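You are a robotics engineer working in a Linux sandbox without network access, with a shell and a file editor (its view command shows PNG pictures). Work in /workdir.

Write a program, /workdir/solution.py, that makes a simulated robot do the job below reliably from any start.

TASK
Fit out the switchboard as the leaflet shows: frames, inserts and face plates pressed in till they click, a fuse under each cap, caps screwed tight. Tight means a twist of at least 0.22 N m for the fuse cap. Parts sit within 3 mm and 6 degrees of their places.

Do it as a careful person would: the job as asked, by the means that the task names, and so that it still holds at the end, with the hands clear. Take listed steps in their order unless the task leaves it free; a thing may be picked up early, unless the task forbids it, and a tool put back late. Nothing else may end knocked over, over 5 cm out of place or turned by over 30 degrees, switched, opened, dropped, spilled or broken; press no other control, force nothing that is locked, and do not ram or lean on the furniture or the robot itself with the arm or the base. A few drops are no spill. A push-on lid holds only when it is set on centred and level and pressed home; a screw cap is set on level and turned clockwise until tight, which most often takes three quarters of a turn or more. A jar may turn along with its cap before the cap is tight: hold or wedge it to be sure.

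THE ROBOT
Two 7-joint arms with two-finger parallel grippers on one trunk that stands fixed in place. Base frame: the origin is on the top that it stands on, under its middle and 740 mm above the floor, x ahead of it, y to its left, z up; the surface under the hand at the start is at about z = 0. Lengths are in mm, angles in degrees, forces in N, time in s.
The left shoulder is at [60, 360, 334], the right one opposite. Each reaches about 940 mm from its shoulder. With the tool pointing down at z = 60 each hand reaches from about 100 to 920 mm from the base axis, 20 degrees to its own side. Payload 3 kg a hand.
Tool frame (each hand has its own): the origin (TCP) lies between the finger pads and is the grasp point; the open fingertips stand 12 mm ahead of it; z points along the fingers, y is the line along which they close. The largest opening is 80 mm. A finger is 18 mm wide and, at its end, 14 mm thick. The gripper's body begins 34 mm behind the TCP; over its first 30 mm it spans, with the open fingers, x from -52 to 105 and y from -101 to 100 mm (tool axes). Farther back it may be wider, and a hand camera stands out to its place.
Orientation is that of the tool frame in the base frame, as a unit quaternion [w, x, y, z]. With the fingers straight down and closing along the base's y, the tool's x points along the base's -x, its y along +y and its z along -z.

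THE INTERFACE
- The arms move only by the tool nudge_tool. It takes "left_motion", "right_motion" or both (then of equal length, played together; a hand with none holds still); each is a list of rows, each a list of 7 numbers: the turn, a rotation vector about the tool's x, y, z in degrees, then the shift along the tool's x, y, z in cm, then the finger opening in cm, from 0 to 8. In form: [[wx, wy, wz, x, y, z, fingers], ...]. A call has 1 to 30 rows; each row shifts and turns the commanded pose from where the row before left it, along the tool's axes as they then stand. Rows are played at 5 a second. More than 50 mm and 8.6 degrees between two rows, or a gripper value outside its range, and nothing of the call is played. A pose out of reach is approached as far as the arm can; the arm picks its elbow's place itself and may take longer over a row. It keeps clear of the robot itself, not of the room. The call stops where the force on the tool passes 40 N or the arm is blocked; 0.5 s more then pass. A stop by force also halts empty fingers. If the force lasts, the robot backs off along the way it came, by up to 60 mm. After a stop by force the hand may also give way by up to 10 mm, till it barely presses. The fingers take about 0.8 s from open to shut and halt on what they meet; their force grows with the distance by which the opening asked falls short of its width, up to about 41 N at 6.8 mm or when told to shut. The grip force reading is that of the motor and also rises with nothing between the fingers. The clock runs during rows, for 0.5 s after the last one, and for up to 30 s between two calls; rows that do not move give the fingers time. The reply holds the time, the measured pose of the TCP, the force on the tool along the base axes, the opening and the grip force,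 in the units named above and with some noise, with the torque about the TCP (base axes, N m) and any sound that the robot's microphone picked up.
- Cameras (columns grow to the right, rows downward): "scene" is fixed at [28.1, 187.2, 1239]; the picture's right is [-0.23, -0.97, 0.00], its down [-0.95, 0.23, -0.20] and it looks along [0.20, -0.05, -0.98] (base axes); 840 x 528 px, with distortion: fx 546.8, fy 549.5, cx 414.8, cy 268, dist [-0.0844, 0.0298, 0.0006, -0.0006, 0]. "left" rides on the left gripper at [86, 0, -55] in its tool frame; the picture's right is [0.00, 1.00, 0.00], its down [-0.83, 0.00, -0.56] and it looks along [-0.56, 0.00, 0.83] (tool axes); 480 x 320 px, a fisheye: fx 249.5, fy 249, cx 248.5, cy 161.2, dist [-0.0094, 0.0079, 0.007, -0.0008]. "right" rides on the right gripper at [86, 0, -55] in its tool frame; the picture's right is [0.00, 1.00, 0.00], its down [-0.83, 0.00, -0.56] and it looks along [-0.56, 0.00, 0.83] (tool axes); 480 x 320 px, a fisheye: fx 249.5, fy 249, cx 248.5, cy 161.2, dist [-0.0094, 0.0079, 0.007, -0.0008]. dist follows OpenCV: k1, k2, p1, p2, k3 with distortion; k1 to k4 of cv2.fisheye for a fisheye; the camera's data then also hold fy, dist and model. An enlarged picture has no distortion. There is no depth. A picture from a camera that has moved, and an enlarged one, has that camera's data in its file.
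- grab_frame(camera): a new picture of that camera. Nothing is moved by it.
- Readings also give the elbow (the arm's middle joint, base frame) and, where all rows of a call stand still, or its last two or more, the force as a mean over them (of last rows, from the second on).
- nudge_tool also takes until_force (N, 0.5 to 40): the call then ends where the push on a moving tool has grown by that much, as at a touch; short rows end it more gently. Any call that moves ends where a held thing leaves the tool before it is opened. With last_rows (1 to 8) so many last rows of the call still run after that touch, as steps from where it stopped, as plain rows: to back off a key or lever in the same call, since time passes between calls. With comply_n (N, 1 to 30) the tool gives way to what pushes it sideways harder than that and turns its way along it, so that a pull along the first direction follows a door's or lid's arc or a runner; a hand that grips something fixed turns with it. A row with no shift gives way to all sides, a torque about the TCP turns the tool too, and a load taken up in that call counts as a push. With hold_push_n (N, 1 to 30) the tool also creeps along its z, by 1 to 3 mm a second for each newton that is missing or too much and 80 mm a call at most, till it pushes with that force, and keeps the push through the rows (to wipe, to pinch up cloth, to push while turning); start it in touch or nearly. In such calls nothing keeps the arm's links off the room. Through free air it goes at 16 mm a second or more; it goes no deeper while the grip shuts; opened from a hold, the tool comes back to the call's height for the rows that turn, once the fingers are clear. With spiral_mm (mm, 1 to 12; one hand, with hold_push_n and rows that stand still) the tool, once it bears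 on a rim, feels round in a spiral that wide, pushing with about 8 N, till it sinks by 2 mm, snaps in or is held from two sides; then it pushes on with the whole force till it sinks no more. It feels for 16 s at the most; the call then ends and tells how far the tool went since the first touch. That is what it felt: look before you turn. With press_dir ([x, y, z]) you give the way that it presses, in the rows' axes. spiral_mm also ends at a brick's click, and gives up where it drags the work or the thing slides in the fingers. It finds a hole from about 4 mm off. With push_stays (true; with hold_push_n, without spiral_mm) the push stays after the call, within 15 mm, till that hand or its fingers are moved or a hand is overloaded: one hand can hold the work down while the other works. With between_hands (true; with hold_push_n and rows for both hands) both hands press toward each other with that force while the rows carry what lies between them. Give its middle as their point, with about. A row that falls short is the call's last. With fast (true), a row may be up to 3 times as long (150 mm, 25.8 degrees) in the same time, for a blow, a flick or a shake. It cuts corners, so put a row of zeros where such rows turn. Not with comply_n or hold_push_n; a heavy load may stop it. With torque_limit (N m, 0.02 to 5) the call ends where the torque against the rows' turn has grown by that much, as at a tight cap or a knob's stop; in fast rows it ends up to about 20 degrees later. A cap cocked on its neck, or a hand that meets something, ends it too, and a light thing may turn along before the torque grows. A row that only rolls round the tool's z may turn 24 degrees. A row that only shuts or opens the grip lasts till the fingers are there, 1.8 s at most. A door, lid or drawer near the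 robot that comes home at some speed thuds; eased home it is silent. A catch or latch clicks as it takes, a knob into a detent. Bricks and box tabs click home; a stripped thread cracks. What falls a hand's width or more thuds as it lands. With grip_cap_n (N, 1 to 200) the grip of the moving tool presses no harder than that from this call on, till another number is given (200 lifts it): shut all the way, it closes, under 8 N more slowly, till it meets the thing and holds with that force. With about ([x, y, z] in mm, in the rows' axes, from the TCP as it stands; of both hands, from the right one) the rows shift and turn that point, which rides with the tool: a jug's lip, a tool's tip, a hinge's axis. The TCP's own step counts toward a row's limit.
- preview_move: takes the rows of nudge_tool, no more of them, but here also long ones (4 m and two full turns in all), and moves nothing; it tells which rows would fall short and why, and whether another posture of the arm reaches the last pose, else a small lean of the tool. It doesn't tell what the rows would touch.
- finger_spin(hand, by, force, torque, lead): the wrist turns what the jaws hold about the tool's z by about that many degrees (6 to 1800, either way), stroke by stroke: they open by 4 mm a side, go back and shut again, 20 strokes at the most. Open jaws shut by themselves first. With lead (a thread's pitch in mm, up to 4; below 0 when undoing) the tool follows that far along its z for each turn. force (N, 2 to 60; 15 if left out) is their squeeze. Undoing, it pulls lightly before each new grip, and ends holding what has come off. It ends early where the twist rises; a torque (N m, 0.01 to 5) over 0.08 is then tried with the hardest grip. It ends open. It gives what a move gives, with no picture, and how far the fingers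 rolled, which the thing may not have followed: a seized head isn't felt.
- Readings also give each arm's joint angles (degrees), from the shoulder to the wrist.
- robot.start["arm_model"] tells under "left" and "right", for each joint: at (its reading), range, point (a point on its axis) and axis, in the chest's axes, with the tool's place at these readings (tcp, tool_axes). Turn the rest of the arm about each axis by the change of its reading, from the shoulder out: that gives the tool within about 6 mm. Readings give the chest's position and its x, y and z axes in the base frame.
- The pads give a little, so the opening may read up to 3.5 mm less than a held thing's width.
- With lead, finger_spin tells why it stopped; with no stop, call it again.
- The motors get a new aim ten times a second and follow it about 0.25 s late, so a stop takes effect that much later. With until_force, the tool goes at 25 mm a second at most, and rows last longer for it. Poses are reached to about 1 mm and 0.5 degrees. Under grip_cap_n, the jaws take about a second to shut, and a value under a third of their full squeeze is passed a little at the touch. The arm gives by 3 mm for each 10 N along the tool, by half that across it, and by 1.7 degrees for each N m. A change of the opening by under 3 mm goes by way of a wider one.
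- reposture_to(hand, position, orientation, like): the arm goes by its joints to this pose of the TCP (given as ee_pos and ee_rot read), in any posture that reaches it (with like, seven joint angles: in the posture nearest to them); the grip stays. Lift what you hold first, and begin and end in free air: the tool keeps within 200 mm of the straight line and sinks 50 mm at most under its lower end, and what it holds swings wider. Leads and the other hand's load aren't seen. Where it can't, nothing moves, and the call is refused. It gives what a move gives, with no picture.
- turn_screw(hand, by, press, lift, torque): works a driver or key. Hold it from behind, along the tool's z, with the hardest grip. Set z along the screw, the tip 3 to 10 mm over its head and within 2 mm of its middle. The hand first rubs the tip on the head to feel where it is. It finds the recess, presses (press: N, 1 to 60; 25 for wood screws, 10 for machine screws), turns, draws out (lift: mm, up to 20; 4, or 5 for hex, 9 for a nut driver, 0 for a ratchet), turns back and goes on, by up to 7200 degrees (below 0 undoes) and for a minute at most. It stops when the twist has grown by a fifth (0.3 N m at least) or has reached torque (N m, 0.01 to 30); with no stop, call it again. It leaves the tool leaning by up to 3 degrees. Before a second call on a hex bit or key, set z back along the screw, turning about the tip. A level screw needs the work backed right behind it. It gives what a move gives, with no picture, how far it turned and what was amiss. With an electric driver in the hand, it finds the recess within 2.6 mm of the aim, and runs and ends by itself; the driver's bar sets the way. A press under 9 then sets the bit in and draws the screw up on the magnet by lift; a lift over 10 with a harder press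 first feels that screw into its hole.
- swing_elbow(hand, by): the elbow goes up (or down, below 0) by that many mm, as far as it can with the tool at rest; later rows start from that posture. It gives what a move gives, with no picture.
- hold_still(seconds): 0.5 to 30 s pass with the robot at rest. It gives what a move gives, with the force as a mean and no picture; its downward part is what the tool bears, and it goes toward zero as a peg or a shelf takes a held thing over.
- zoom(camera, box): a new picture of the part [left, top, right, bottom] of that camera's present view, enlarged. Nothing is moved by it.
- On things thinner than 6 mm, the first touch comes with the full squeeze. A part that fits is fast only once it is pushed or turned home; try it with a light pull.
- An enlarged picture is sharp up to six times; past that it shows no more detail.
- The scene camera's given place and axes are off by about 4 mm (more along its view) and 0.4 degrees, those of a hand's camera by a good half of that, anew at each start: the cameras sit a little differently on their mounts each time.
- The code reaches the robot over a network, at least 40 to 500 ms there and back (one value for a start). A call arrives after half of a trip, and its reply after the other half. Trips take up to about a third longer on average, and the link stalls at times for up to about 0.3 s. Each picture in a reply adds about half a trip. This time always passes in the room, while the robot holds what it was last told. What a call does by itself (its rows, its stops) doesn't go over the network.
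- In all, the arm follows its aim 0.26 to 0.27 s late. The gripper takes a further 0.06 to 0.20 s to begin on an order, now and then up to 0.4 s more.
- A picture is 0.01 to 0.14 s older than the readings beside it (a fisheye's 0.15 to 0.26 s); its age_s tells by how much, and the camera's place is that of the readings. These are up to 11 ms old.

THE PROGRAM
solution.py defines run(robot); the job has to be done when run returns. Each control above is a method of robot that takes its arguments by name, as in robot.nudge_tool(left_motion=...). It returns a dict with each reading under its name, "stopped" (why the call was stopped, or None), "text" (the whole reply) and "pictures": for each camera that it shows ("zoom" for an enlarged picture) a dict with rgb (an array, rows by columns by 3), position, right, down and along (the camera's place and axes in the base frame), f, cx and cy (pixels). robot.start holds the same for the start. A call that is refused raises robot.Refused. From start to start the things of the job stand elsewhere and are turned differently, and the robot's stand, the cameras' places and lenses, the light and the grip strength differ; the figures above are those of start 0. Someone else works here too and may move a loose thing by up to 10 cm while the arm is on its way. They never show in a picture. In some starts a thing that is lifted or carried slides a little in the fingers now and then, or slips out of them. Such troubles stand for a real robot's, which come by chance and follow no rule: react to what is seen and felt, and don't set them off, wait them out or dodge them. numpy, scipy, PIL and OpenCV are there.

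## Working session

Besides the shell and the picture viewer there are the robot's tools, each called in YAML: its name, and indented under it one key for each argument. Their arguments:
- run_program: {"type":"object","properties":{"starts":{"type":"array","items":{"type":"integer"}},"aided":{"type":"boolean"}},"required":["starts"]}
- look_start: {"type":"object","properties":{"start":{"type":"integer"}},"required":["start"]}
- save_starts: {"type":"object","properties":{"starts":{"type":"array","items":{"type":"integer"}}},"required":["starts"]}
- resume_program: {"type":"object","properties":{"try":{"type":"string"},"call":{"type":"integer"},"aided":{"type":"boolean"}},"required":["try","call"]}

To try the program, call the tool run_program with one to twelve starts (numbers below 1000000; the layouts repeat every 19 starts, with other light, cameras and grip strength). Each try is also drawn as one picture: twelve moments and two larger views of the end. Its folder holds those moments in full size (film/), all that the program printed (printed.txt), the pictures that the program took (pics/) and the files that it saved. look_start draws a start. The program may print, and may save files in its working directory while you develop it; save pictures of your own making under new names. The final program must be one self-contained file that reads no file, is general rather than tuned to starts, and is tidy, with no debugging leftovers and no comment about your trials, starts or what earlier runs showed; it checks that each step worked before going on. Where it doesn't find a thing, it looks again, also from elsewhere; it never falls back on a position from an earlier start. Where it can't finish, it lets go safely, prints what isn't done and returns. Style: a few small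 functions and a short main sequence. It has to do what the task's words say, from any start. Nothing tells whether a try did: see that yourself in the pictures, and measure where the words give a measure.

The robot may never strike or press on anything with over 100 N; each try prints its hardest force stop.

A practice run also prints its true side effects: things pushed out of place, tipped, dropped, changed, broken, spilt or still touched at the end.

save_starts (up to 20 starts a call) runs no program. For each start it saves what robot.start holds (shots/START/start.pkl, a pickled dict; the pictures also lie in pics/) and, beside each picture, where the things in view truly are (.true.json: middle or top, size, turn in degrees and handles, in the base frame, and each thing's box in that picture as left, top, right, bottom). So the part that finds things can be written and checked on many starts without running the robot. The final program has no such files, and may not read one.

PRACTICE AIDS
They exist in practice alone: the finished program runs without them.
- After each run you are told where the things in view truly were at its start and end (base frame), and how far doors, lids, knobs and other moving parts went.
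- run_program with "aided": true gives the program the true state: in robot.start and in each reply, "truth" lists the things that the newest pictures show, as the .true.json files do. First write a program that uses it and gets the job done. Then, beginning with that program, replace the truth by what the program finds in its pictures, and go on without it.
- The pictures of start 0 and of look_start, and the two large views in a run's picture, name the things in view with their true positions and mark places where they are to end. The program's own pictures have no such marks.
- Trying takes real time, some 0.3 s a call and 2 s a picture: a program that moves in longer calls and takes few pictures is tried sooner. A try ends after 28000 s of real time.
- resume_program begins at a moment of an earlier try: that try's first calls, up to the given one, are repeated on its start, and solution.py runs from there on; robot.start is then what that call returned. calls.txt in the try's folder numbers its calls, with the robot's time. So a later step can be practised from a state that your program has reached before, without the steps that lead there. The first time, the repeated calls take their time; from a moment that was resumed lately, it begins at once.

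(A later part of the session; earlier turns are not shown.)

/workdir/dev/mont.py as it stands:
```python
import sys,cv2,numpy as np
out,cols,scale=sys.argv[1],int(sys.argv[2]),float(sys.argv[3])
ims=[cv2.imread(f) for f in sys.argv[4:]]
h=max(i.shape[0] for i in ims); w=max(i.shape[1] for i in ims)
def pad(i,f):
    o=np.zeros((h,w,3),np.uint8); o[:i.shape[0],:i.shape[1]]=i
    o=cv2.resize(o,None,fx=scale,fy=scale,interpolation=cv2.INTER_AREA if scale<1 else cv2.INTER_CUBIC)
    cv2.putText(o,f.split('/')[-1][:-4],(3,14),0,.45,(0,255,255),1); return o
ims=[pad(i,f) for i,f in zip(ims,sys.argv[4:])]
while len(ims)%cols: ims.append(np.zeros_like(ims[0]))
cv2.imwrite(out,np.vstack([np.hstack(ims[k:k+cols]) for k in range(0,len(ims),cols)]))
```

View /tmp/m.png

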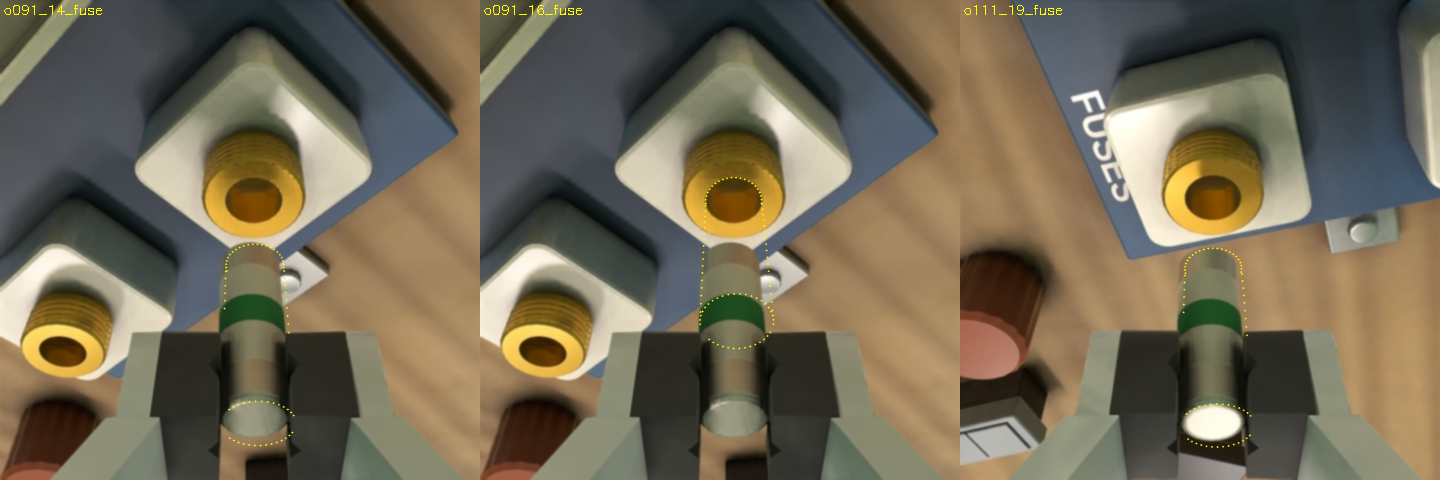

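```bash
cd /workdir; dev/log 036_start43 409 433 "no clear" | head -24; python dev/mont.py /tmp/m.png 3 0.3 runs/036_start41/o0*.jpg; ls runs/036_start43/pics | tail -3; tail -4 runs/036_start43/calls.txt
```

```text
409 measure blank [0.53 0.34 -0. 0. -0. 0.46] sup 0.67
409 colour [-0.31 -0.03 -0.2 0.04 0.17]
409 PRINT what looked like a blank is a switch; trying again
412 look 660 -147 [660. -147. 422.]
416 look 220 -375 [219. -374. 425.]
418 look 440 -147 [440. -146. 424.]
420 look 220 -147 [219. -147. 425.]
422 look 440 -375 [440. -373. 425.]
425 look 0 -375 [-49. -463. 412.]
428 look 660 -375 [659. -377. 425.]
433 look 0 -147 [2. -147. 425.]
433 PRINT Stopped: the blank could not be fitted. Not fitted: blank, plate, plate, plate, fuse, fuse, cap, cap.
483_zoom.png
488_zoom.json
488_zoom.png
430 888.9 s reposture_to
431 891.2 s reposture_to
432 893.0 s reposture_to
433 893.4 s zoom
```

View /tmp/m.png

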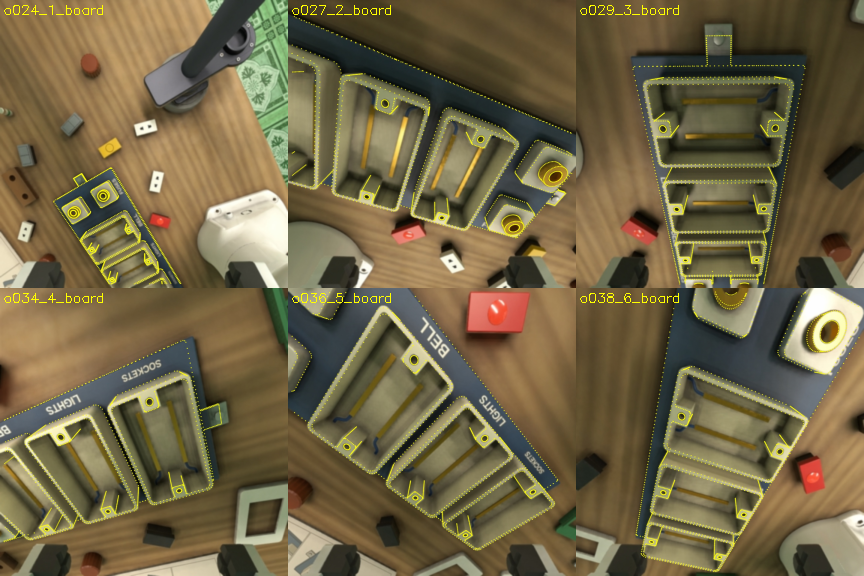

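```bash
cd /workdir; grep -h -B1 " colour " runs/03[6]*/log.txt runs/028*/log.txt | sed -E 's/ +/ /g' | grep -v "^--" | paste - - | grep -E "blank|switch" | sed -E 's/.*measure (blank|switch).*colour/\1/' | sort | awk '{printf "%s | ", $0; if (NR%3==0) print ""}'; python dev/mont.py /tmp/m.png 3 0.4 runs/036_start43/o409*.jpg $(grep -E "measure (switch|blank) .*sup" -A1 runs/036_start43/log.txt | grep colour | head -3 | tail -2 | sed -E 's/^\[ *([0-9]+).*/\1/' | while read n; do ls runs/036_start43/o$n*insert.jpg; done)
```

```text
blank [-0.3 -0.03 -0.13 0.03 0.15] | blank [-0.3 -0.1 -0.01 -0.02 0.02] | blank [-0.31 -0.03 -0.2 0.04 0.17] | 
blank [-0.31 -0.06 -0.41 -0.03 0.01] | blank [-0.32 -0.06 -0.48 -0.02 -0.1 ] | blank [-0.32 -0.16 -0.68 -0.01 0.01] | 
blank [-0.32 0.02 0.02 -0.04 -0.06] | blank [-0.34 -0.18 -0.68 0. 0.02] | blank [-0.34 -0.19 -0.68 -0.01 0. ] | 
blank [-0.34 -0.19 -0.73 -0.02 -0.01] | blank [-0.35 -0.1 -0.59 -0.01 -0.01] | blank [-0.35 -0.13 -0.57 0.01 -0.02] | 
blank [-0.35 -0.19 -0.59 -0.02 -0.01] | blank [-0.36 -0.14 -0.67 0.05 0.03] | blank [-0.37 -0.12 -0.71 0.01 0.01] | 
switch [-0.34 -0.08 0.1 -0. 0.72] | switch [-0.34 -0.22 0.07 0.03 0.88] | switch [-0.34 -0.22 0.16 -0.03 0.82] | 
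switch [-0.36 -0.16 0.22 0.01 1.02] | switch [-0.37 -0.17 0.08 0.01 0.75] | switch [-0.38 -0.17 0.11 -0. 0.99] | 
switch [-0.39 -0.15 0.15 0.01 0.96] | switch [-0.39 -0.16 0.15 0.01 0.92] | switch [-0.4 -0.08 -0.04 0.04 1.01] | 
switch [-0.4 -0.08 0.21 0.01 0.57] | switch [-0.4 -0.11 -0.02 0.04 1.13] | switch [-0.4 -0.11 0.06 0.01 1.01] | 
switch [-0.4 -0.13 0.24 0. 0.61] | switch [-0.4 -0.14 0.25 0. 0.48] | switch [-0.42 -0.08 0.19 0.01 1.08] | 
switch [-0.42 -0.1 0.16 -0. 1.13] | switch [-0.43 -0.07 0.16 -0. 1.16] | 
```

View /tmp/m.png

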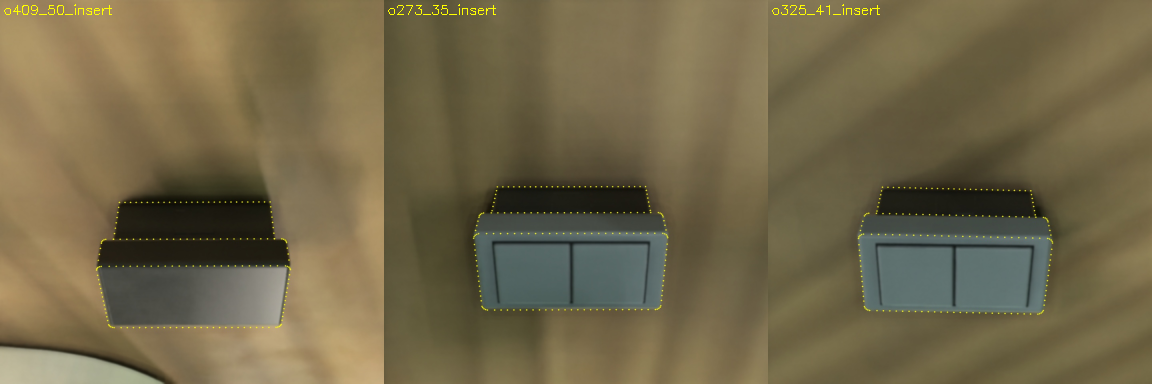

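```bash
cd /workdir; dev/log 036_start52 500 760 "  look|until_=5|until_=4 |colour" | sed -E 's/row [0-9]+: F changed by as much as wa.?/stop/; s/nudge_/n/; s/repost/r/' | cut -c1-150 | head -150
```

```text
500 n l until_=3 [279.9, -78.9, 14.7] F [0.1, -0.4, 0.5] w 73.3 stop
502 set down [279.9 -75.3 0.1 0.1 0.1 90.1]
504 found plate [279.9 -75.3 0. 0. 0. 90.] score 0.88 [-0.32 -0.05 0.69 0.77 0.63]
504 grasp right cost 8 w 74 80 ready z [-0. 0. -1.] hover 55 [45. 7. 6. 162. -4. 11. -35.]
508 measure plate [0.47 0.3 -0. -0. -0. 0.33] sup 0.89
518 measure plate [-0.49 -0.29 0. 0.04 0.01 0.] sup 0.73
518 seat [0.04 0.17 -0.01 0.04 0.04 -0.02] level 66.9
519 r r rel [-4. 0.4 25.4] F [0.9, -0.2, 0.8] w 73.0 
521 r r rel [-4. 0.1 9.2] F [-0.3, 0.3, 0.1] w 73.0 
522 n r rel [-3.8 -0.2 3.6] F [0.0, -0.1, 0.4] w 73.0 
523 n r until_=6 rel [0.2 0. 2.6] F [-1.2, -0.5, 1.5] w 73.0 stop
524 n r rel [1. 0. 1.5] F [-0.3, 0.1, -0.5] w 73.0 
525 n r rel [0.7 0.2 -0.1] F [-1.5, -0.7, 7.8] w 73.0 
526 n r rel [0.7 0.3 -0.1] F [0.7, 0.1, 18.8] w 73.0 
526 PRINT this plate does not click here; trying again
528 r r rel [339.7 -587.4 623.6] F [0.0, 0.8, -1.0] w 13.1 stopped: the held thing left the t heard: thud
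528 PRINT the right arm was stopped: stopped (right hand): the held thing left the tool; the commanded pose is now the measured one; trying again
529 r r rel [219.6 -723.3 3.] F [-0.8, 0.3, 0.1] w 0.0 
530 n r rel [219.9 -723.2 3.1] F [0.2, -0.3, 0.2] w 14.0 
530 PRINT the plate slipped out of the fingers; trying again
534 found plate [503. 703. 0. 0. 0. 72.5] score 0.78 [-0.32 -0.08 0.63 0.64 nan]
534 grasp left cost 19 w 74 80 STAGE z [-0. 0. -1.] hover 55 [-30. 28. -7. 124. 7. 29. 30.]
536 measure plate [-0.25 0.33 0. 0. -0. -0.28] sup 0.88
545 measure plate [1.29 -0.31 -0. 0. -0.07 0.06] sup 0.70
548 n l until_=3 [560.2, -198.8, 14.9] F [1.0, 0.2, 0.1] w 73.3 stop
550 set down [560.2 -194.8 0.2 -0. -0. -89.8]
552 found plate [400.6 -235.1 0. 0. 0. 90.] score 0.86 [-0.33 -0.1 0.54 0.8 0.99]
552 grasp right cost 8 w 74 80 ready z [-0. 0. -1.] hover 55 [15. 7. 4. 162. -3. 11. -68.]
557 measure plate [0.53 0.09 -0. -0. 0. 0.23] sup 0.89
564 r r [365.6, 302.5, 117.7] F [-1.9, 0.8, -1.2] w 0.9 stopped: the held thing left the t
565 PRINT the plate slipped out of the fingers; trying again
567 found plate [561.2 -193.8 0. 0. 0. 90.] score 0.89 [-0.32 -0.08 0.63 0.64 0.78]
567 grasp right cost 3 w 74 80 ready z [-0. 0. -1.] hover 55 [17. 24. 1. 131. -1. 25. -71.]
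570 measure plate [-0.42 0. -0. -0. -0. 0.18] sup 0.89
579 measure plate [-0.28 0.11 -0. 0.01 -0. -0.17] sup 0.73
579 seat [-0.21 0.3 -0.04 0.04 0.05 -0.01] level 66.7
580 r r rel [-3.9 0.2 25.8] F [-1.4, -0.5, -0.1] w 73.1 
582 r r rel [-4.5 0.1 9.5] F [0.1, 0.1, 0.5] w 73.1 
583 n r rel [-3.2 0.3 3.2] F [-1.3, -1.8, 3.5] w 73.1 
584 n r until_=6 rel [-0.1 0.1 2.5] F [-1.2, -0.7, 0.4] w 73.1 stop
585 n r rel [0. 0.3 1.9] F [0.3, 0.2, -0.3] w 73.1 
586 n r rel [0.3 0. -0.2] F [1.1, 1.7, 7.2] w 73.1 
587 n r rel [0.3 0.1 -0.2] F [1.4, 0.0, 19.6] w 73.1 
587 PRINT this plate does not click here; trying again
590 r r rel [-121. -163.8 23.3] F [-0.5, -0.7, 0.7] w 73.1 
591 r r rel [-180.7 -163.5 2.7] F [-0.3, 0.6, -0.4] w 73.1 
592 measure plate [-0.51 0.09 -0. 0.03 -0.05 -0.06] sup 0.74
593 r r rel [-180.5 -163.7 -12.4] F [0.0, -0.1, -0.9] w 73.1 
595 n r until_=3 rel [-180.9 -162.9 -52.1] F [-0.2, 0.6, 0.9] w 73.1 stop
596 n r rel [-180.8 -162.9 -52.1] F [0.9, -0.2, 0.2] w 80.0 
597 n r rel [-181.3 -164.1 2.8] F [0.0, 0.6, -0.7] w 80.0 
597 set down [159.9 165.6 -0.1 -0.1 -0.3 89.8]
600 found plate [671.2 -302.8 0. 0. 0. 87.5] score 0.79 [-0.32 -0.08 0.63 0.63 nan]
600 grasp right cost 4 w 74 80 ready z [0. -0. -1.] hover 55 [9. 34. -3. 113. 3. 34. 96.]
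602 measure plate [-1.36 -0.32 -0. 0. -0. -0.45] sup 0.89
609 r r [340.4, 328.8, 121.7] F [0.0, -0.1, 1.3] w 3.6 stopped: the held thing left the t
610 PRINT the plate slipped out of the fingers; trying again
612 found plate [160.8 165.6 0. 0. 0. 90.] score 0.89 [-0.32 -0.12 0.57 0.78 0.86]
612 grasp right cost 4 w 74 80 ready z [-0. 0. -1.] hover 55 [67. 25. 11. 130. -10. 26. -4.]
615 measure plate [-0.51 -0.06 -0. -0. -0. -0.05] sup 0.89
625 measure plate [0.63 -0.13 0. -0. 0.03 -0.04] sup 0.54
625 seat [-0.42 0.47 -0. 0.02 0.02 0.01] level 66.5
626 r r rel [-3.8 0.3 25.5] F [-0.4, 0.4, 0.1] w 73.2 
628 r r rel [-3.5 -0.1 11.9] F [-0.3, 0.0, 3.4] w 73.2 
629 n r rel [-3.8 0. 12.] F [-0.1, 0.9, 2.5] w 73.2 
630 n r until_=6 rel [4.3 -0.4 12.] F [-1.1, 0.5, 2.8] w 73.2 
631 n r rel [4.6 -0.2 10.8] F [-0.1, -0.3, -0.3] w 73.2 
632 n r rel [4.7 0.5 9.2] F [0.5, 0.7, 6.9] w 73.2 
633 n r rel [5. -1.2 18.8] F [0.1, -0.2, -0.1] w 73.2 
635 measure plate [0.64 -0.21 0. 0.01 0.07 -0.06] sup 0.68
635 seat [-0.38 0. 0.02 0.04 0.02 -0.07] level 66.5
638 r r rel [-4. 0.1 11.7] F [-0.7, -1.1, 3.4] w 73.2 
639 n r rel [-4. 0.9 11.6] F [-0.6, 0.0, 2.4] w 73.2 
640 n r until_=6 rel [4.4 -0.2 11.9] F [-0.9, 0.5, 1.9] w 73.2 
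641 n r rel [4.4 0.1 10.7] F [-0.7, -0.3, -0.4] w 73.2 
642 n r rel [4.5 1. 9.] F [-1.7, -1.4, 7.8] w 73.2 
643 n r rel [4. -0.6 18.9] F [-0.3, 1.1, -0.8] w 73.2 
644 r r rel [-0.2 0.1 25.3] F [0.3, -0.9, -0.4] w 73.2 
645 measure plate [-0.07 -0.06 -0. 0.05 -0.07 -0.12] sup 0.72
645 seat [-0.18 0.3 0.01 0.03 0.02 0.05] level 66.5
646 r r rel [-3.9 0. 25.7] F [0.0, 0.1, -0.9] w 73.2 
648 r r rel [-4.1 0. 11.8] F [0.4, -1.0, 3.6] w 73.2 
649 n r rel [-4.4 0.3 11.9] F [-0.9, 0.9, 2.1] w 73.2 
650 n r until_=6 rel [-4.1 0.2 11.5] F [0.2, -0.7, 0.5] w 73.2 stop
651 n r rel [-4.3 0.5 10.1] F [0.2, 0.3, 0.0] w 73.2 
652 n r rel [-3.4 1.7 9.2] F [-1.8, -0.7, 8.1] w 73.2 
653 n r rel [-3.3 0.4 20.] F [-0.1, 0.3, -1.1] w 73.2 
653 PRINT the plate does not go in; trying again
656 r r rel [219.5 -563.9 3.] F [-0.2, -0.7, 0.6] w 72.7 
657 measure plate [4.66 0.08 0. -0. -0.02 -0.03] sup 0.24
657 measure plate [0.04 -0.18 6.59 0.03 -0.26 -0.03] sup 0.74
658 r r rel [219.1 -563.2 -5.3] F [-0.5, 0.4, -0.4] w 72.7 
660 n r until_=3 rel [219.2 -563.4 -46.4] F [-0.9, 0.1, 0.3] w 72.7 stop
661 n r rel [219.2 -563.4 -46.5] F [-0.1, 0.5, 0.3] w 80.2 
662 n r rel [218.6 -563.4 8.3] F [-0.1, -0.4, -0.3] w 80.2 
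662 set down [559.9 -235.1 -1. 0.1 -0.2 90.]
664 found plate [559.9 -235.1 0. 0. 0. 90.] score 0.89 [-0.32 -0.12 0.57 0.78 0.96]
664 grasp right cost 3 w 74 80 ready z [-0. 0. -1.] hover 55 [13. 22. 1. 134. -1. 24. -76.]
666 measure plate [0.68 -0.45 -0. -0. 0. 0.16] sup 0.88
673 r r [574.5, -18.7, 432.1] F [1.0, -1.1, -0.6] w 9.0 stopped: the held thing left the t heard: thud
673 PRINT the right arm was stopped: stopped (right hand): the held thing left the tool; the commanded pose is now the measured one; trying again
675 PRINT the plate slipped out of the fingers; trying again
687 found plate [488. -63. 0. 0. 0. 85.9] score 0.53 [-0.33 -0.06 0.5 0.68 nan]
687 grasp right cost 18 w 23.4 35 STAGE z [0. 0. -1.] hover 55 [38. 27. 0. 126. -0. 27. 43.]
690 measure plate [6.68 0.77 -0. 0. 0. -1.79] sup 0.59
698 measure plate [-5.16 0.04 -0. 0. -0.01 0.02] sup 0.34
698 measure plate [-0.31 0.06 -7.96 0.01 14.29 0.16] sup 0.45
698 measure plate [3.73 0.01 8. -0.39 37.6 0.15] sup 0.57
698 REFUSED rure_to it found no way there; nothing moved [array([3.6, 20.7, -1.7, 136.9, 1.6, 22.2, 0.6])] [3.6 20.7 -1.7 136.9 1.6 22.2 0.6] [554.8 -
701 n r until_=3 [554.2, -346.7, 22.8] F [-0.2, 0.2, 1.3] w 22.1 stop
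703 set down [559.5 -395.2 0.9 -0.1 0.5 90.2]
707 found plate [550.5 -394.2 0. 0. 0. 92.5] score 0.78 [-0.33 -0.06 0.57 0.55 nan]
707 grasp right cost 4 w 74 80 ready z [0. 0. -1.] hover 55 [4. 20. -7. 138. 6. 22. 79.]
711 measure plate [-0.86 0.07 -0. 0. 0. 0.02] sup 0.61
720 measure plate [-0.46 -0.08 0. 0.01 0.1 -0.06] sup 0.50
720 measure plate [0.05 -0.1 7.82 -0. 1.25 0.25] sup 0.64
720 seat [-0.09 0.82 0.01 0.01 0.01 0.06] level 73.8
721 r r rel [-4. 0.6 17.8] F [-1.0, 0.3, -0.3] w 73.3 
723 r r rel [-4.3 0.6 9.4] F [-0.4, 0.9, 0.1] w 73.3 
724 n r rel [-4. 0.3 5.6] F [-1.4, 0.4, 2.5] w 73.3 
725 n r until_=6 rel [-0.5 -0.3 5.2] F [-1.1, -1.1, 1.8] w 73.3 stop
726 n r rel [0.2 -0.3 4.9] F [-0.4, 0.3, -1.2] w 73.3 
727 n r rel [0.4 0.3 1.6] F [0.4, 1.8, 5.4] w 73.3 
728 n r rel [0.8 -0.3 12.2] F [-0.1, -0.3, -0.9] w 73.3 
729 r r rel [-0.5 -0. 25.1] F [0.2, -0.2, 0.1] w 73.3 
730 measure plate [-1.37 0.4 -0. -0.01 -0.03 -0.24] sup 0.56
730 seat [0.25 0.78 -0.04 -0.02 0.01 0.1] level 73.8
733 r r rel [-4.6 0.4 9.2] F [0.5, 0.5, 0.1] w 73.3 
734 n r rel [-3.9 0. 5.1] F [1.3, -0.5, 1.7] w 73.3 
735 n r until_=6 rel [-0. -0.2 5.1] F [-0.2, -0.7, 0.9] w 73.3 stop
736 n r rel [0.6 -0.1 4.7] F [0.2, -0.8, -0.1] w 73.3 
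737 n r rel [1. 0.3 1.6] F [-2.2, -0.9, 9.0] w 73.3 
738 n r rel [0.9 -1.4 11.5] F [0.2, 0.4, 0.0] w 73.3 
740 measure plate [0.43 -0.03 0. 0. -0.05 -0.29] sup 0.53
740 seat [0.1 0.25 -0.03 -0.02 0.01 0.05] level 73.8
741 r r rel [-4.1 -0.3 25.4] F [0.2, 1.1, -0.4] w 73.3 
743 r r rel [-4.3 -0.1 8.9] F [0.3, -0.9, -0.4] w 73.3 
744 n r rel [-3.7 0.5 5.4] F [0.3, -0.4, 3.1] w 73.3 
745 n r until_=6 rel [0. 0. 5.1] F [-1.5, -0.3, 0.6] w 73.3 stop
746 n r rel [0.6 0.2 4.3] F [-1.2, 0.1, 0.0] w 73.3 
747 n r rel [0.7 0.1 1.4] F [-0.9, -0.8, 7.9] w 73.3 
748 n r rel [0.7 0.1 1.3] F [-0.6, -0.6, 18.6] w 73.3 
748 PRINT this plate does not click here; trying again
748 PRINT Stopped: the plate could not be fitted. Not fitted: plate, plate, plate, fuse, fuse, cap, cap.
752 r r rel [219.8 -563.5 2.9] F [-0.5, -0.2, -0.4] w 73.3 
753 measure plate [-2.96 -0.44 0. 0.01 0.06 -0.03] sup 0.53
753 measure plate [0.01 0.04 -1.93 -0.01 -0.93 0.] sup 0.58
754 r r rel [220. -563.4 -13.8] F [0.3, -0.1, -1.2] w 73.3 
756 n r until_=3 rel [219.8 -563.5 -56.4] F [-0.7, -0.1, 0.6] w 73.3 
757 n r rel [219.8 -563.5 -56.3] F [-0.1, 0.1, 0.6] w 79.9 
```

```bash
cd /workdir; f(){ dev/log $1 $2 $3 "  look|until_=5|until_=4 |colour" | sed -E 's/row [0-9]+: F changed by as much as wa.?/stop/; s/nudge_/n/; s/repost/r/' | cut -c1-130; }; f 036_start44 640 712; for r in 46 48; do echo == $r; a=$(grep "STEP plate" runs/036_start$r/log.txt | tail -1 | sed -E 's/^\[ *([0-9]+).*/\1/'); b=$(grep "STEP fuse" runs/036_start$r/log.txt | head -1 | sed -E 's/^\[ *([0-9]+).*/\1/'); f 036_start$r $a $b | tail -16; done
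```

```text
640 found plate [560.1 -404.8 0. 0. 0. 90.] score 0.89 [-0.28 -0.15 0.47 0.88 0.88]
640 grasp right cost 4 w 74 80 ready z [0. -0. -1.] hover 55 [2. 21. -7. 136. 6. 23. 80.]
643 measure plate [-0.19 -0.37 -0. 0. -0. 0.21] sup 0.89
652 measure plate [0.23 -0.51 -0. 0.03 -0.09 0.07] sup 0.68
652 seat [0.67 -0.55 -0.01 -0. 0.02 0.27] level 69.7
653 r r rel [-3.4 -0. 25.6] F [1.0, -0.3, -0.5] w 73.4 
655 r r rel [-4.1 -0.6 9.] F [0.1, 0.4, -0.2] w 73.4 
656 n r rel [-3.5 1. 4.1] F [1.0, 2.8, 2.8] w 73.4 
657 n r until_=6 rel [-2.5 0.5 4.7] F [0.7, 0.1, 0.3] w 73.4 stop
658 n r rel [-2.7 0.9 5.3] F [-1.4, -1.6, 3.6] w 73.4 
659 n r rel [-2.7 1. 4.2] F [-0.4, -0.7, 6.8] w 73.4 
660 n r rel [-3.1 0.9 4.3] F [0.0, -0.5, -0.1] w 80.1 
661 n r rel [-3.2 0.8 8.3] F [-1.5, -0.2, 0.0] w 80.1 
662 n r rel [-3.2 0.8 8.2] F [0.2, 0.1, -0.2] w 52.4 
663 r r rel [0.2 0.3 11.6] F [0.2, 0.0, -0.5] w 52.4 
664 n r until_=6 rel [-0.1 0.3 7.9] F [-0.1, -0.7, 0.8] w 52.4 stop
665 n r spiral=3 rel [-3. 1.9 8.] F [0.0, -2.2, 5.0] w 51.8 went: [-2.7, 1.5, 0.0]
666 n r rel [-2.8 1.9 7.5] F [-0.2, -0.2, 19.5] w 51.8 
667 n r rel [-4. 0.3 7.7] F [0.5, 0.7, 2.9] w 52.3 
668 n r rel [-4.3 -0.4 7.] F [0.3, -0.8, 0.3] w 80.3 
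669 n r until_=6 rel [-4.2 -0.6 4.7] F [-0.1, -0.7, 0.6] w 80.3 stop
670 n r rel [-4.2 -0.3 4.8] F [0.8, 1.6, 1.3] w 73.1 
670 PRINT the plate does not hold; trying again
674 r r rel [219.3 -487.3 2.9] F [-0.5, 0.3, -0.8] w 73.1 
675 measure plate [1.68 0.33 0. -0. -0.03 0.32] sup 0.45
675 measure plate [0.17 -0.24 3.37 0. -3.6 -0.12] sup 0.56
676 r r rel [220.1 -486.1 -9.1] F [-0.3, -0.7, -0.1] w 73.1 
678 n r until_=3 rel [219.8 -486.3 -50.4] F [0.1, 0.5, -0.1] w 73.1 stop
679 n r rel [219.8 -486.2 -50.4] F [0.6, 0.1, -0.3] w 79.9 
680 n r rel [219.7 -485.6 4.] F [0.4, 0.2, -0.3] w 79.9 
680 set down [560.1 -245.3 -1.7 0.2 0. -90.]
683 found plate [560.1 -249.3 0. 0. 0. 90.] score 0.89 [-0.28 -0.15 0.47 0.88 0.74]
683 grasp right cost 2 w 74 80 ready z [-0. 0. -1.] hover 55 [12. 22. 1. 134. -1. 24. -77.]
685 measure plate [0.4 0.26 -0. -0. 0. 0.47] sup 0.89
694 measure plate [-1.04 0.11 0. -0. 0.06 0.2] sup 0.66
694 seat [0.68 -0.79 0.01 0.04 0.06 0.1] level 70.2
697 r r rel [-4.2 -0.2 9.2] F [-0.5, 0.5, 0.1] w 73.3 
698 n r rel [-3.5 0.4 4.] F [0.8, 1.8, 1.8] w 73.3 
699 n r until_=6 rel [0.5 -0.1 4.] F [-0.5, 0.8, 0.7] w 73.3 stop
700 n r rel [1.2 -0.1 3.5] F [0.3, 1.0, 1.8] w 73.3 
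701 n r rel [1.2 -0.1 3.3] F [-1.0, -0.9, 7.8] w 73.3 
702 n r rel [1.1 -0.2 3.6] F [0.4, -0.7, -0.4] w 80.2 
703 n r rel [0.7 -1.4 7.8] F [0.0, -0.2, 0.6] w 80.2 
704 n r rel [0.7 -1.4 7.7] F [-0.4, 1.0, -0.1] w 52.1 
705 r r rel [0.5 -0.1 11.] F [0.0, -0.3, -0.6] w 52.1 
706 n r until_=6 rel [0.3 0.2 3.6] F [-0.8, 0.1, 0.6] w 51.8 stop heard: snap
707 n r rel [-0. -0.1 12.8] F [-0.2, 0.3, -0.1] w 51.9 
708 STEP fuse [378.5 62.8 24.]
710 found fuse [467. 181.7 0. 0. 0. 0.] score 0.84 [-0.17 -0.16 0.48 0.68 nan]
710 grasp right cost 2 w 12 24 ready z [0. -0. -1.] hover 55 [48. 40. 6. 97. -6. 43. -124.]
== 46
611 measure plate [-0.34 -0.37 -0. -0. -0. 0.02] sup 0.90
621 measure plate [0.29 0.51 0. 0.02 -0.03 0.04] sup 0.68
621 seat [-0.46 0.44 0.06 -0.03 0.01 -0.04] level 70.2
622 r r rel [-4.3 0.2 25.3] F [-0.4, -0.4, -0.7] w 73.0 
624 r r rel [-3.7 -0.1 8.8] F [0.6, -0.3, -0.3] w 73.0 
625 n r rel [-3.6 0.3 3.9] F [-0.2, -0.4, 3.0] w 73.0 
626 n r until_=6 rel [-0.1 0.4 4.1] F [-1.8, 0.6, 1.2] w 73.0 stop
627 n r rel [0.5 0.2 3.6] F [0.6, -0.6, 1.3] w 73.0 
628 n r rel [0.5 0.1 3.4] F [-0.3, -0.9, 7.1] w 73.0 
629 n r rel [0.4 0.1 3.6] F [0.0, 0.5, -0.1] w 79.9 
630 n r rel [-0.4 -0.8 7.9] F [0.5, 0.5, 0.5] w 79.9 
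631 n r rel [-0.4 -0.7 7.9] F [0.1, -0.9, 0.3] w 51.9 
632 r r rel [0.3 -0.1 10.6] F [0.4, 0.7, -0.8] w 51.9 
633 n r until_=6 rel [0.1 -0.1 3.6] F [-0.9, 1.1, 0.7] w 51.9 stop heard: snap
634 n r rel [-0.3 -0.5 12.9] F [-0.5, 0.1, -0.1] w 51.9 
635 STEP fuse [378.2 64.8 24.]
== 48
615 measure plate [-0.02 0.28 -0. 0. -0. 0.05] sup 0.90
624 measure plate [0.13 0.43 -0. 0. -0.09 -0.02] sup 0.71
624 seat [-0.29 1.23 0.03 0.01 -0. -0.27] level 69.8
625 r r rel [-3.6 0.1 25.6] F [-0.2, -0.9, 0.6] w 73.1 
627 r r rel [-4. 0.5 9.5] F [-1.5, -0.5, -0.3] w 73.1 
628 n r rel [-3.5 0.3 4.4] F [0.3, -1.1, 2.4] w 73.1 
629 n r until_=6 rel [-0.1 -0.3 4.4] F [-0.9, -0.8, 1.6] w 73.1 stop
630 n r rel [0.4 -0.2 4.] F [-0.1, -1.1, 1.6] w 73.0 
631 n r rel [0.4 -0.2 3.9] F [-0.9, -1.2, 7.7] w 73.0 
632 n r rel [0.4 -0.4 4.1] F [-0.5, 0.1, 0.3] w 80.1 
633 n r rel [0.4 -1.4 8.2] F [0.1, 0.3, 0.1] w 80.1 
634 n r rel [0.3 -1.4 8.8] F [-0.6, -0.4, 0.0] w 52.2 
635 r r rel [0.4 -0.1 11.4] F [0.0, -0.8, 0.1] w 52.2 
636 n r until_=6 rel [0.2 -0.4 4.] F [0.7, -0.3, 0.7] w 52.2 stop heard: snap
637 n r rel [1.3 -0.5 12.9] F [0.8, 0.8, -0.3] w 52.2 
638 STEP fuse [379.2 65.2 24.]
```

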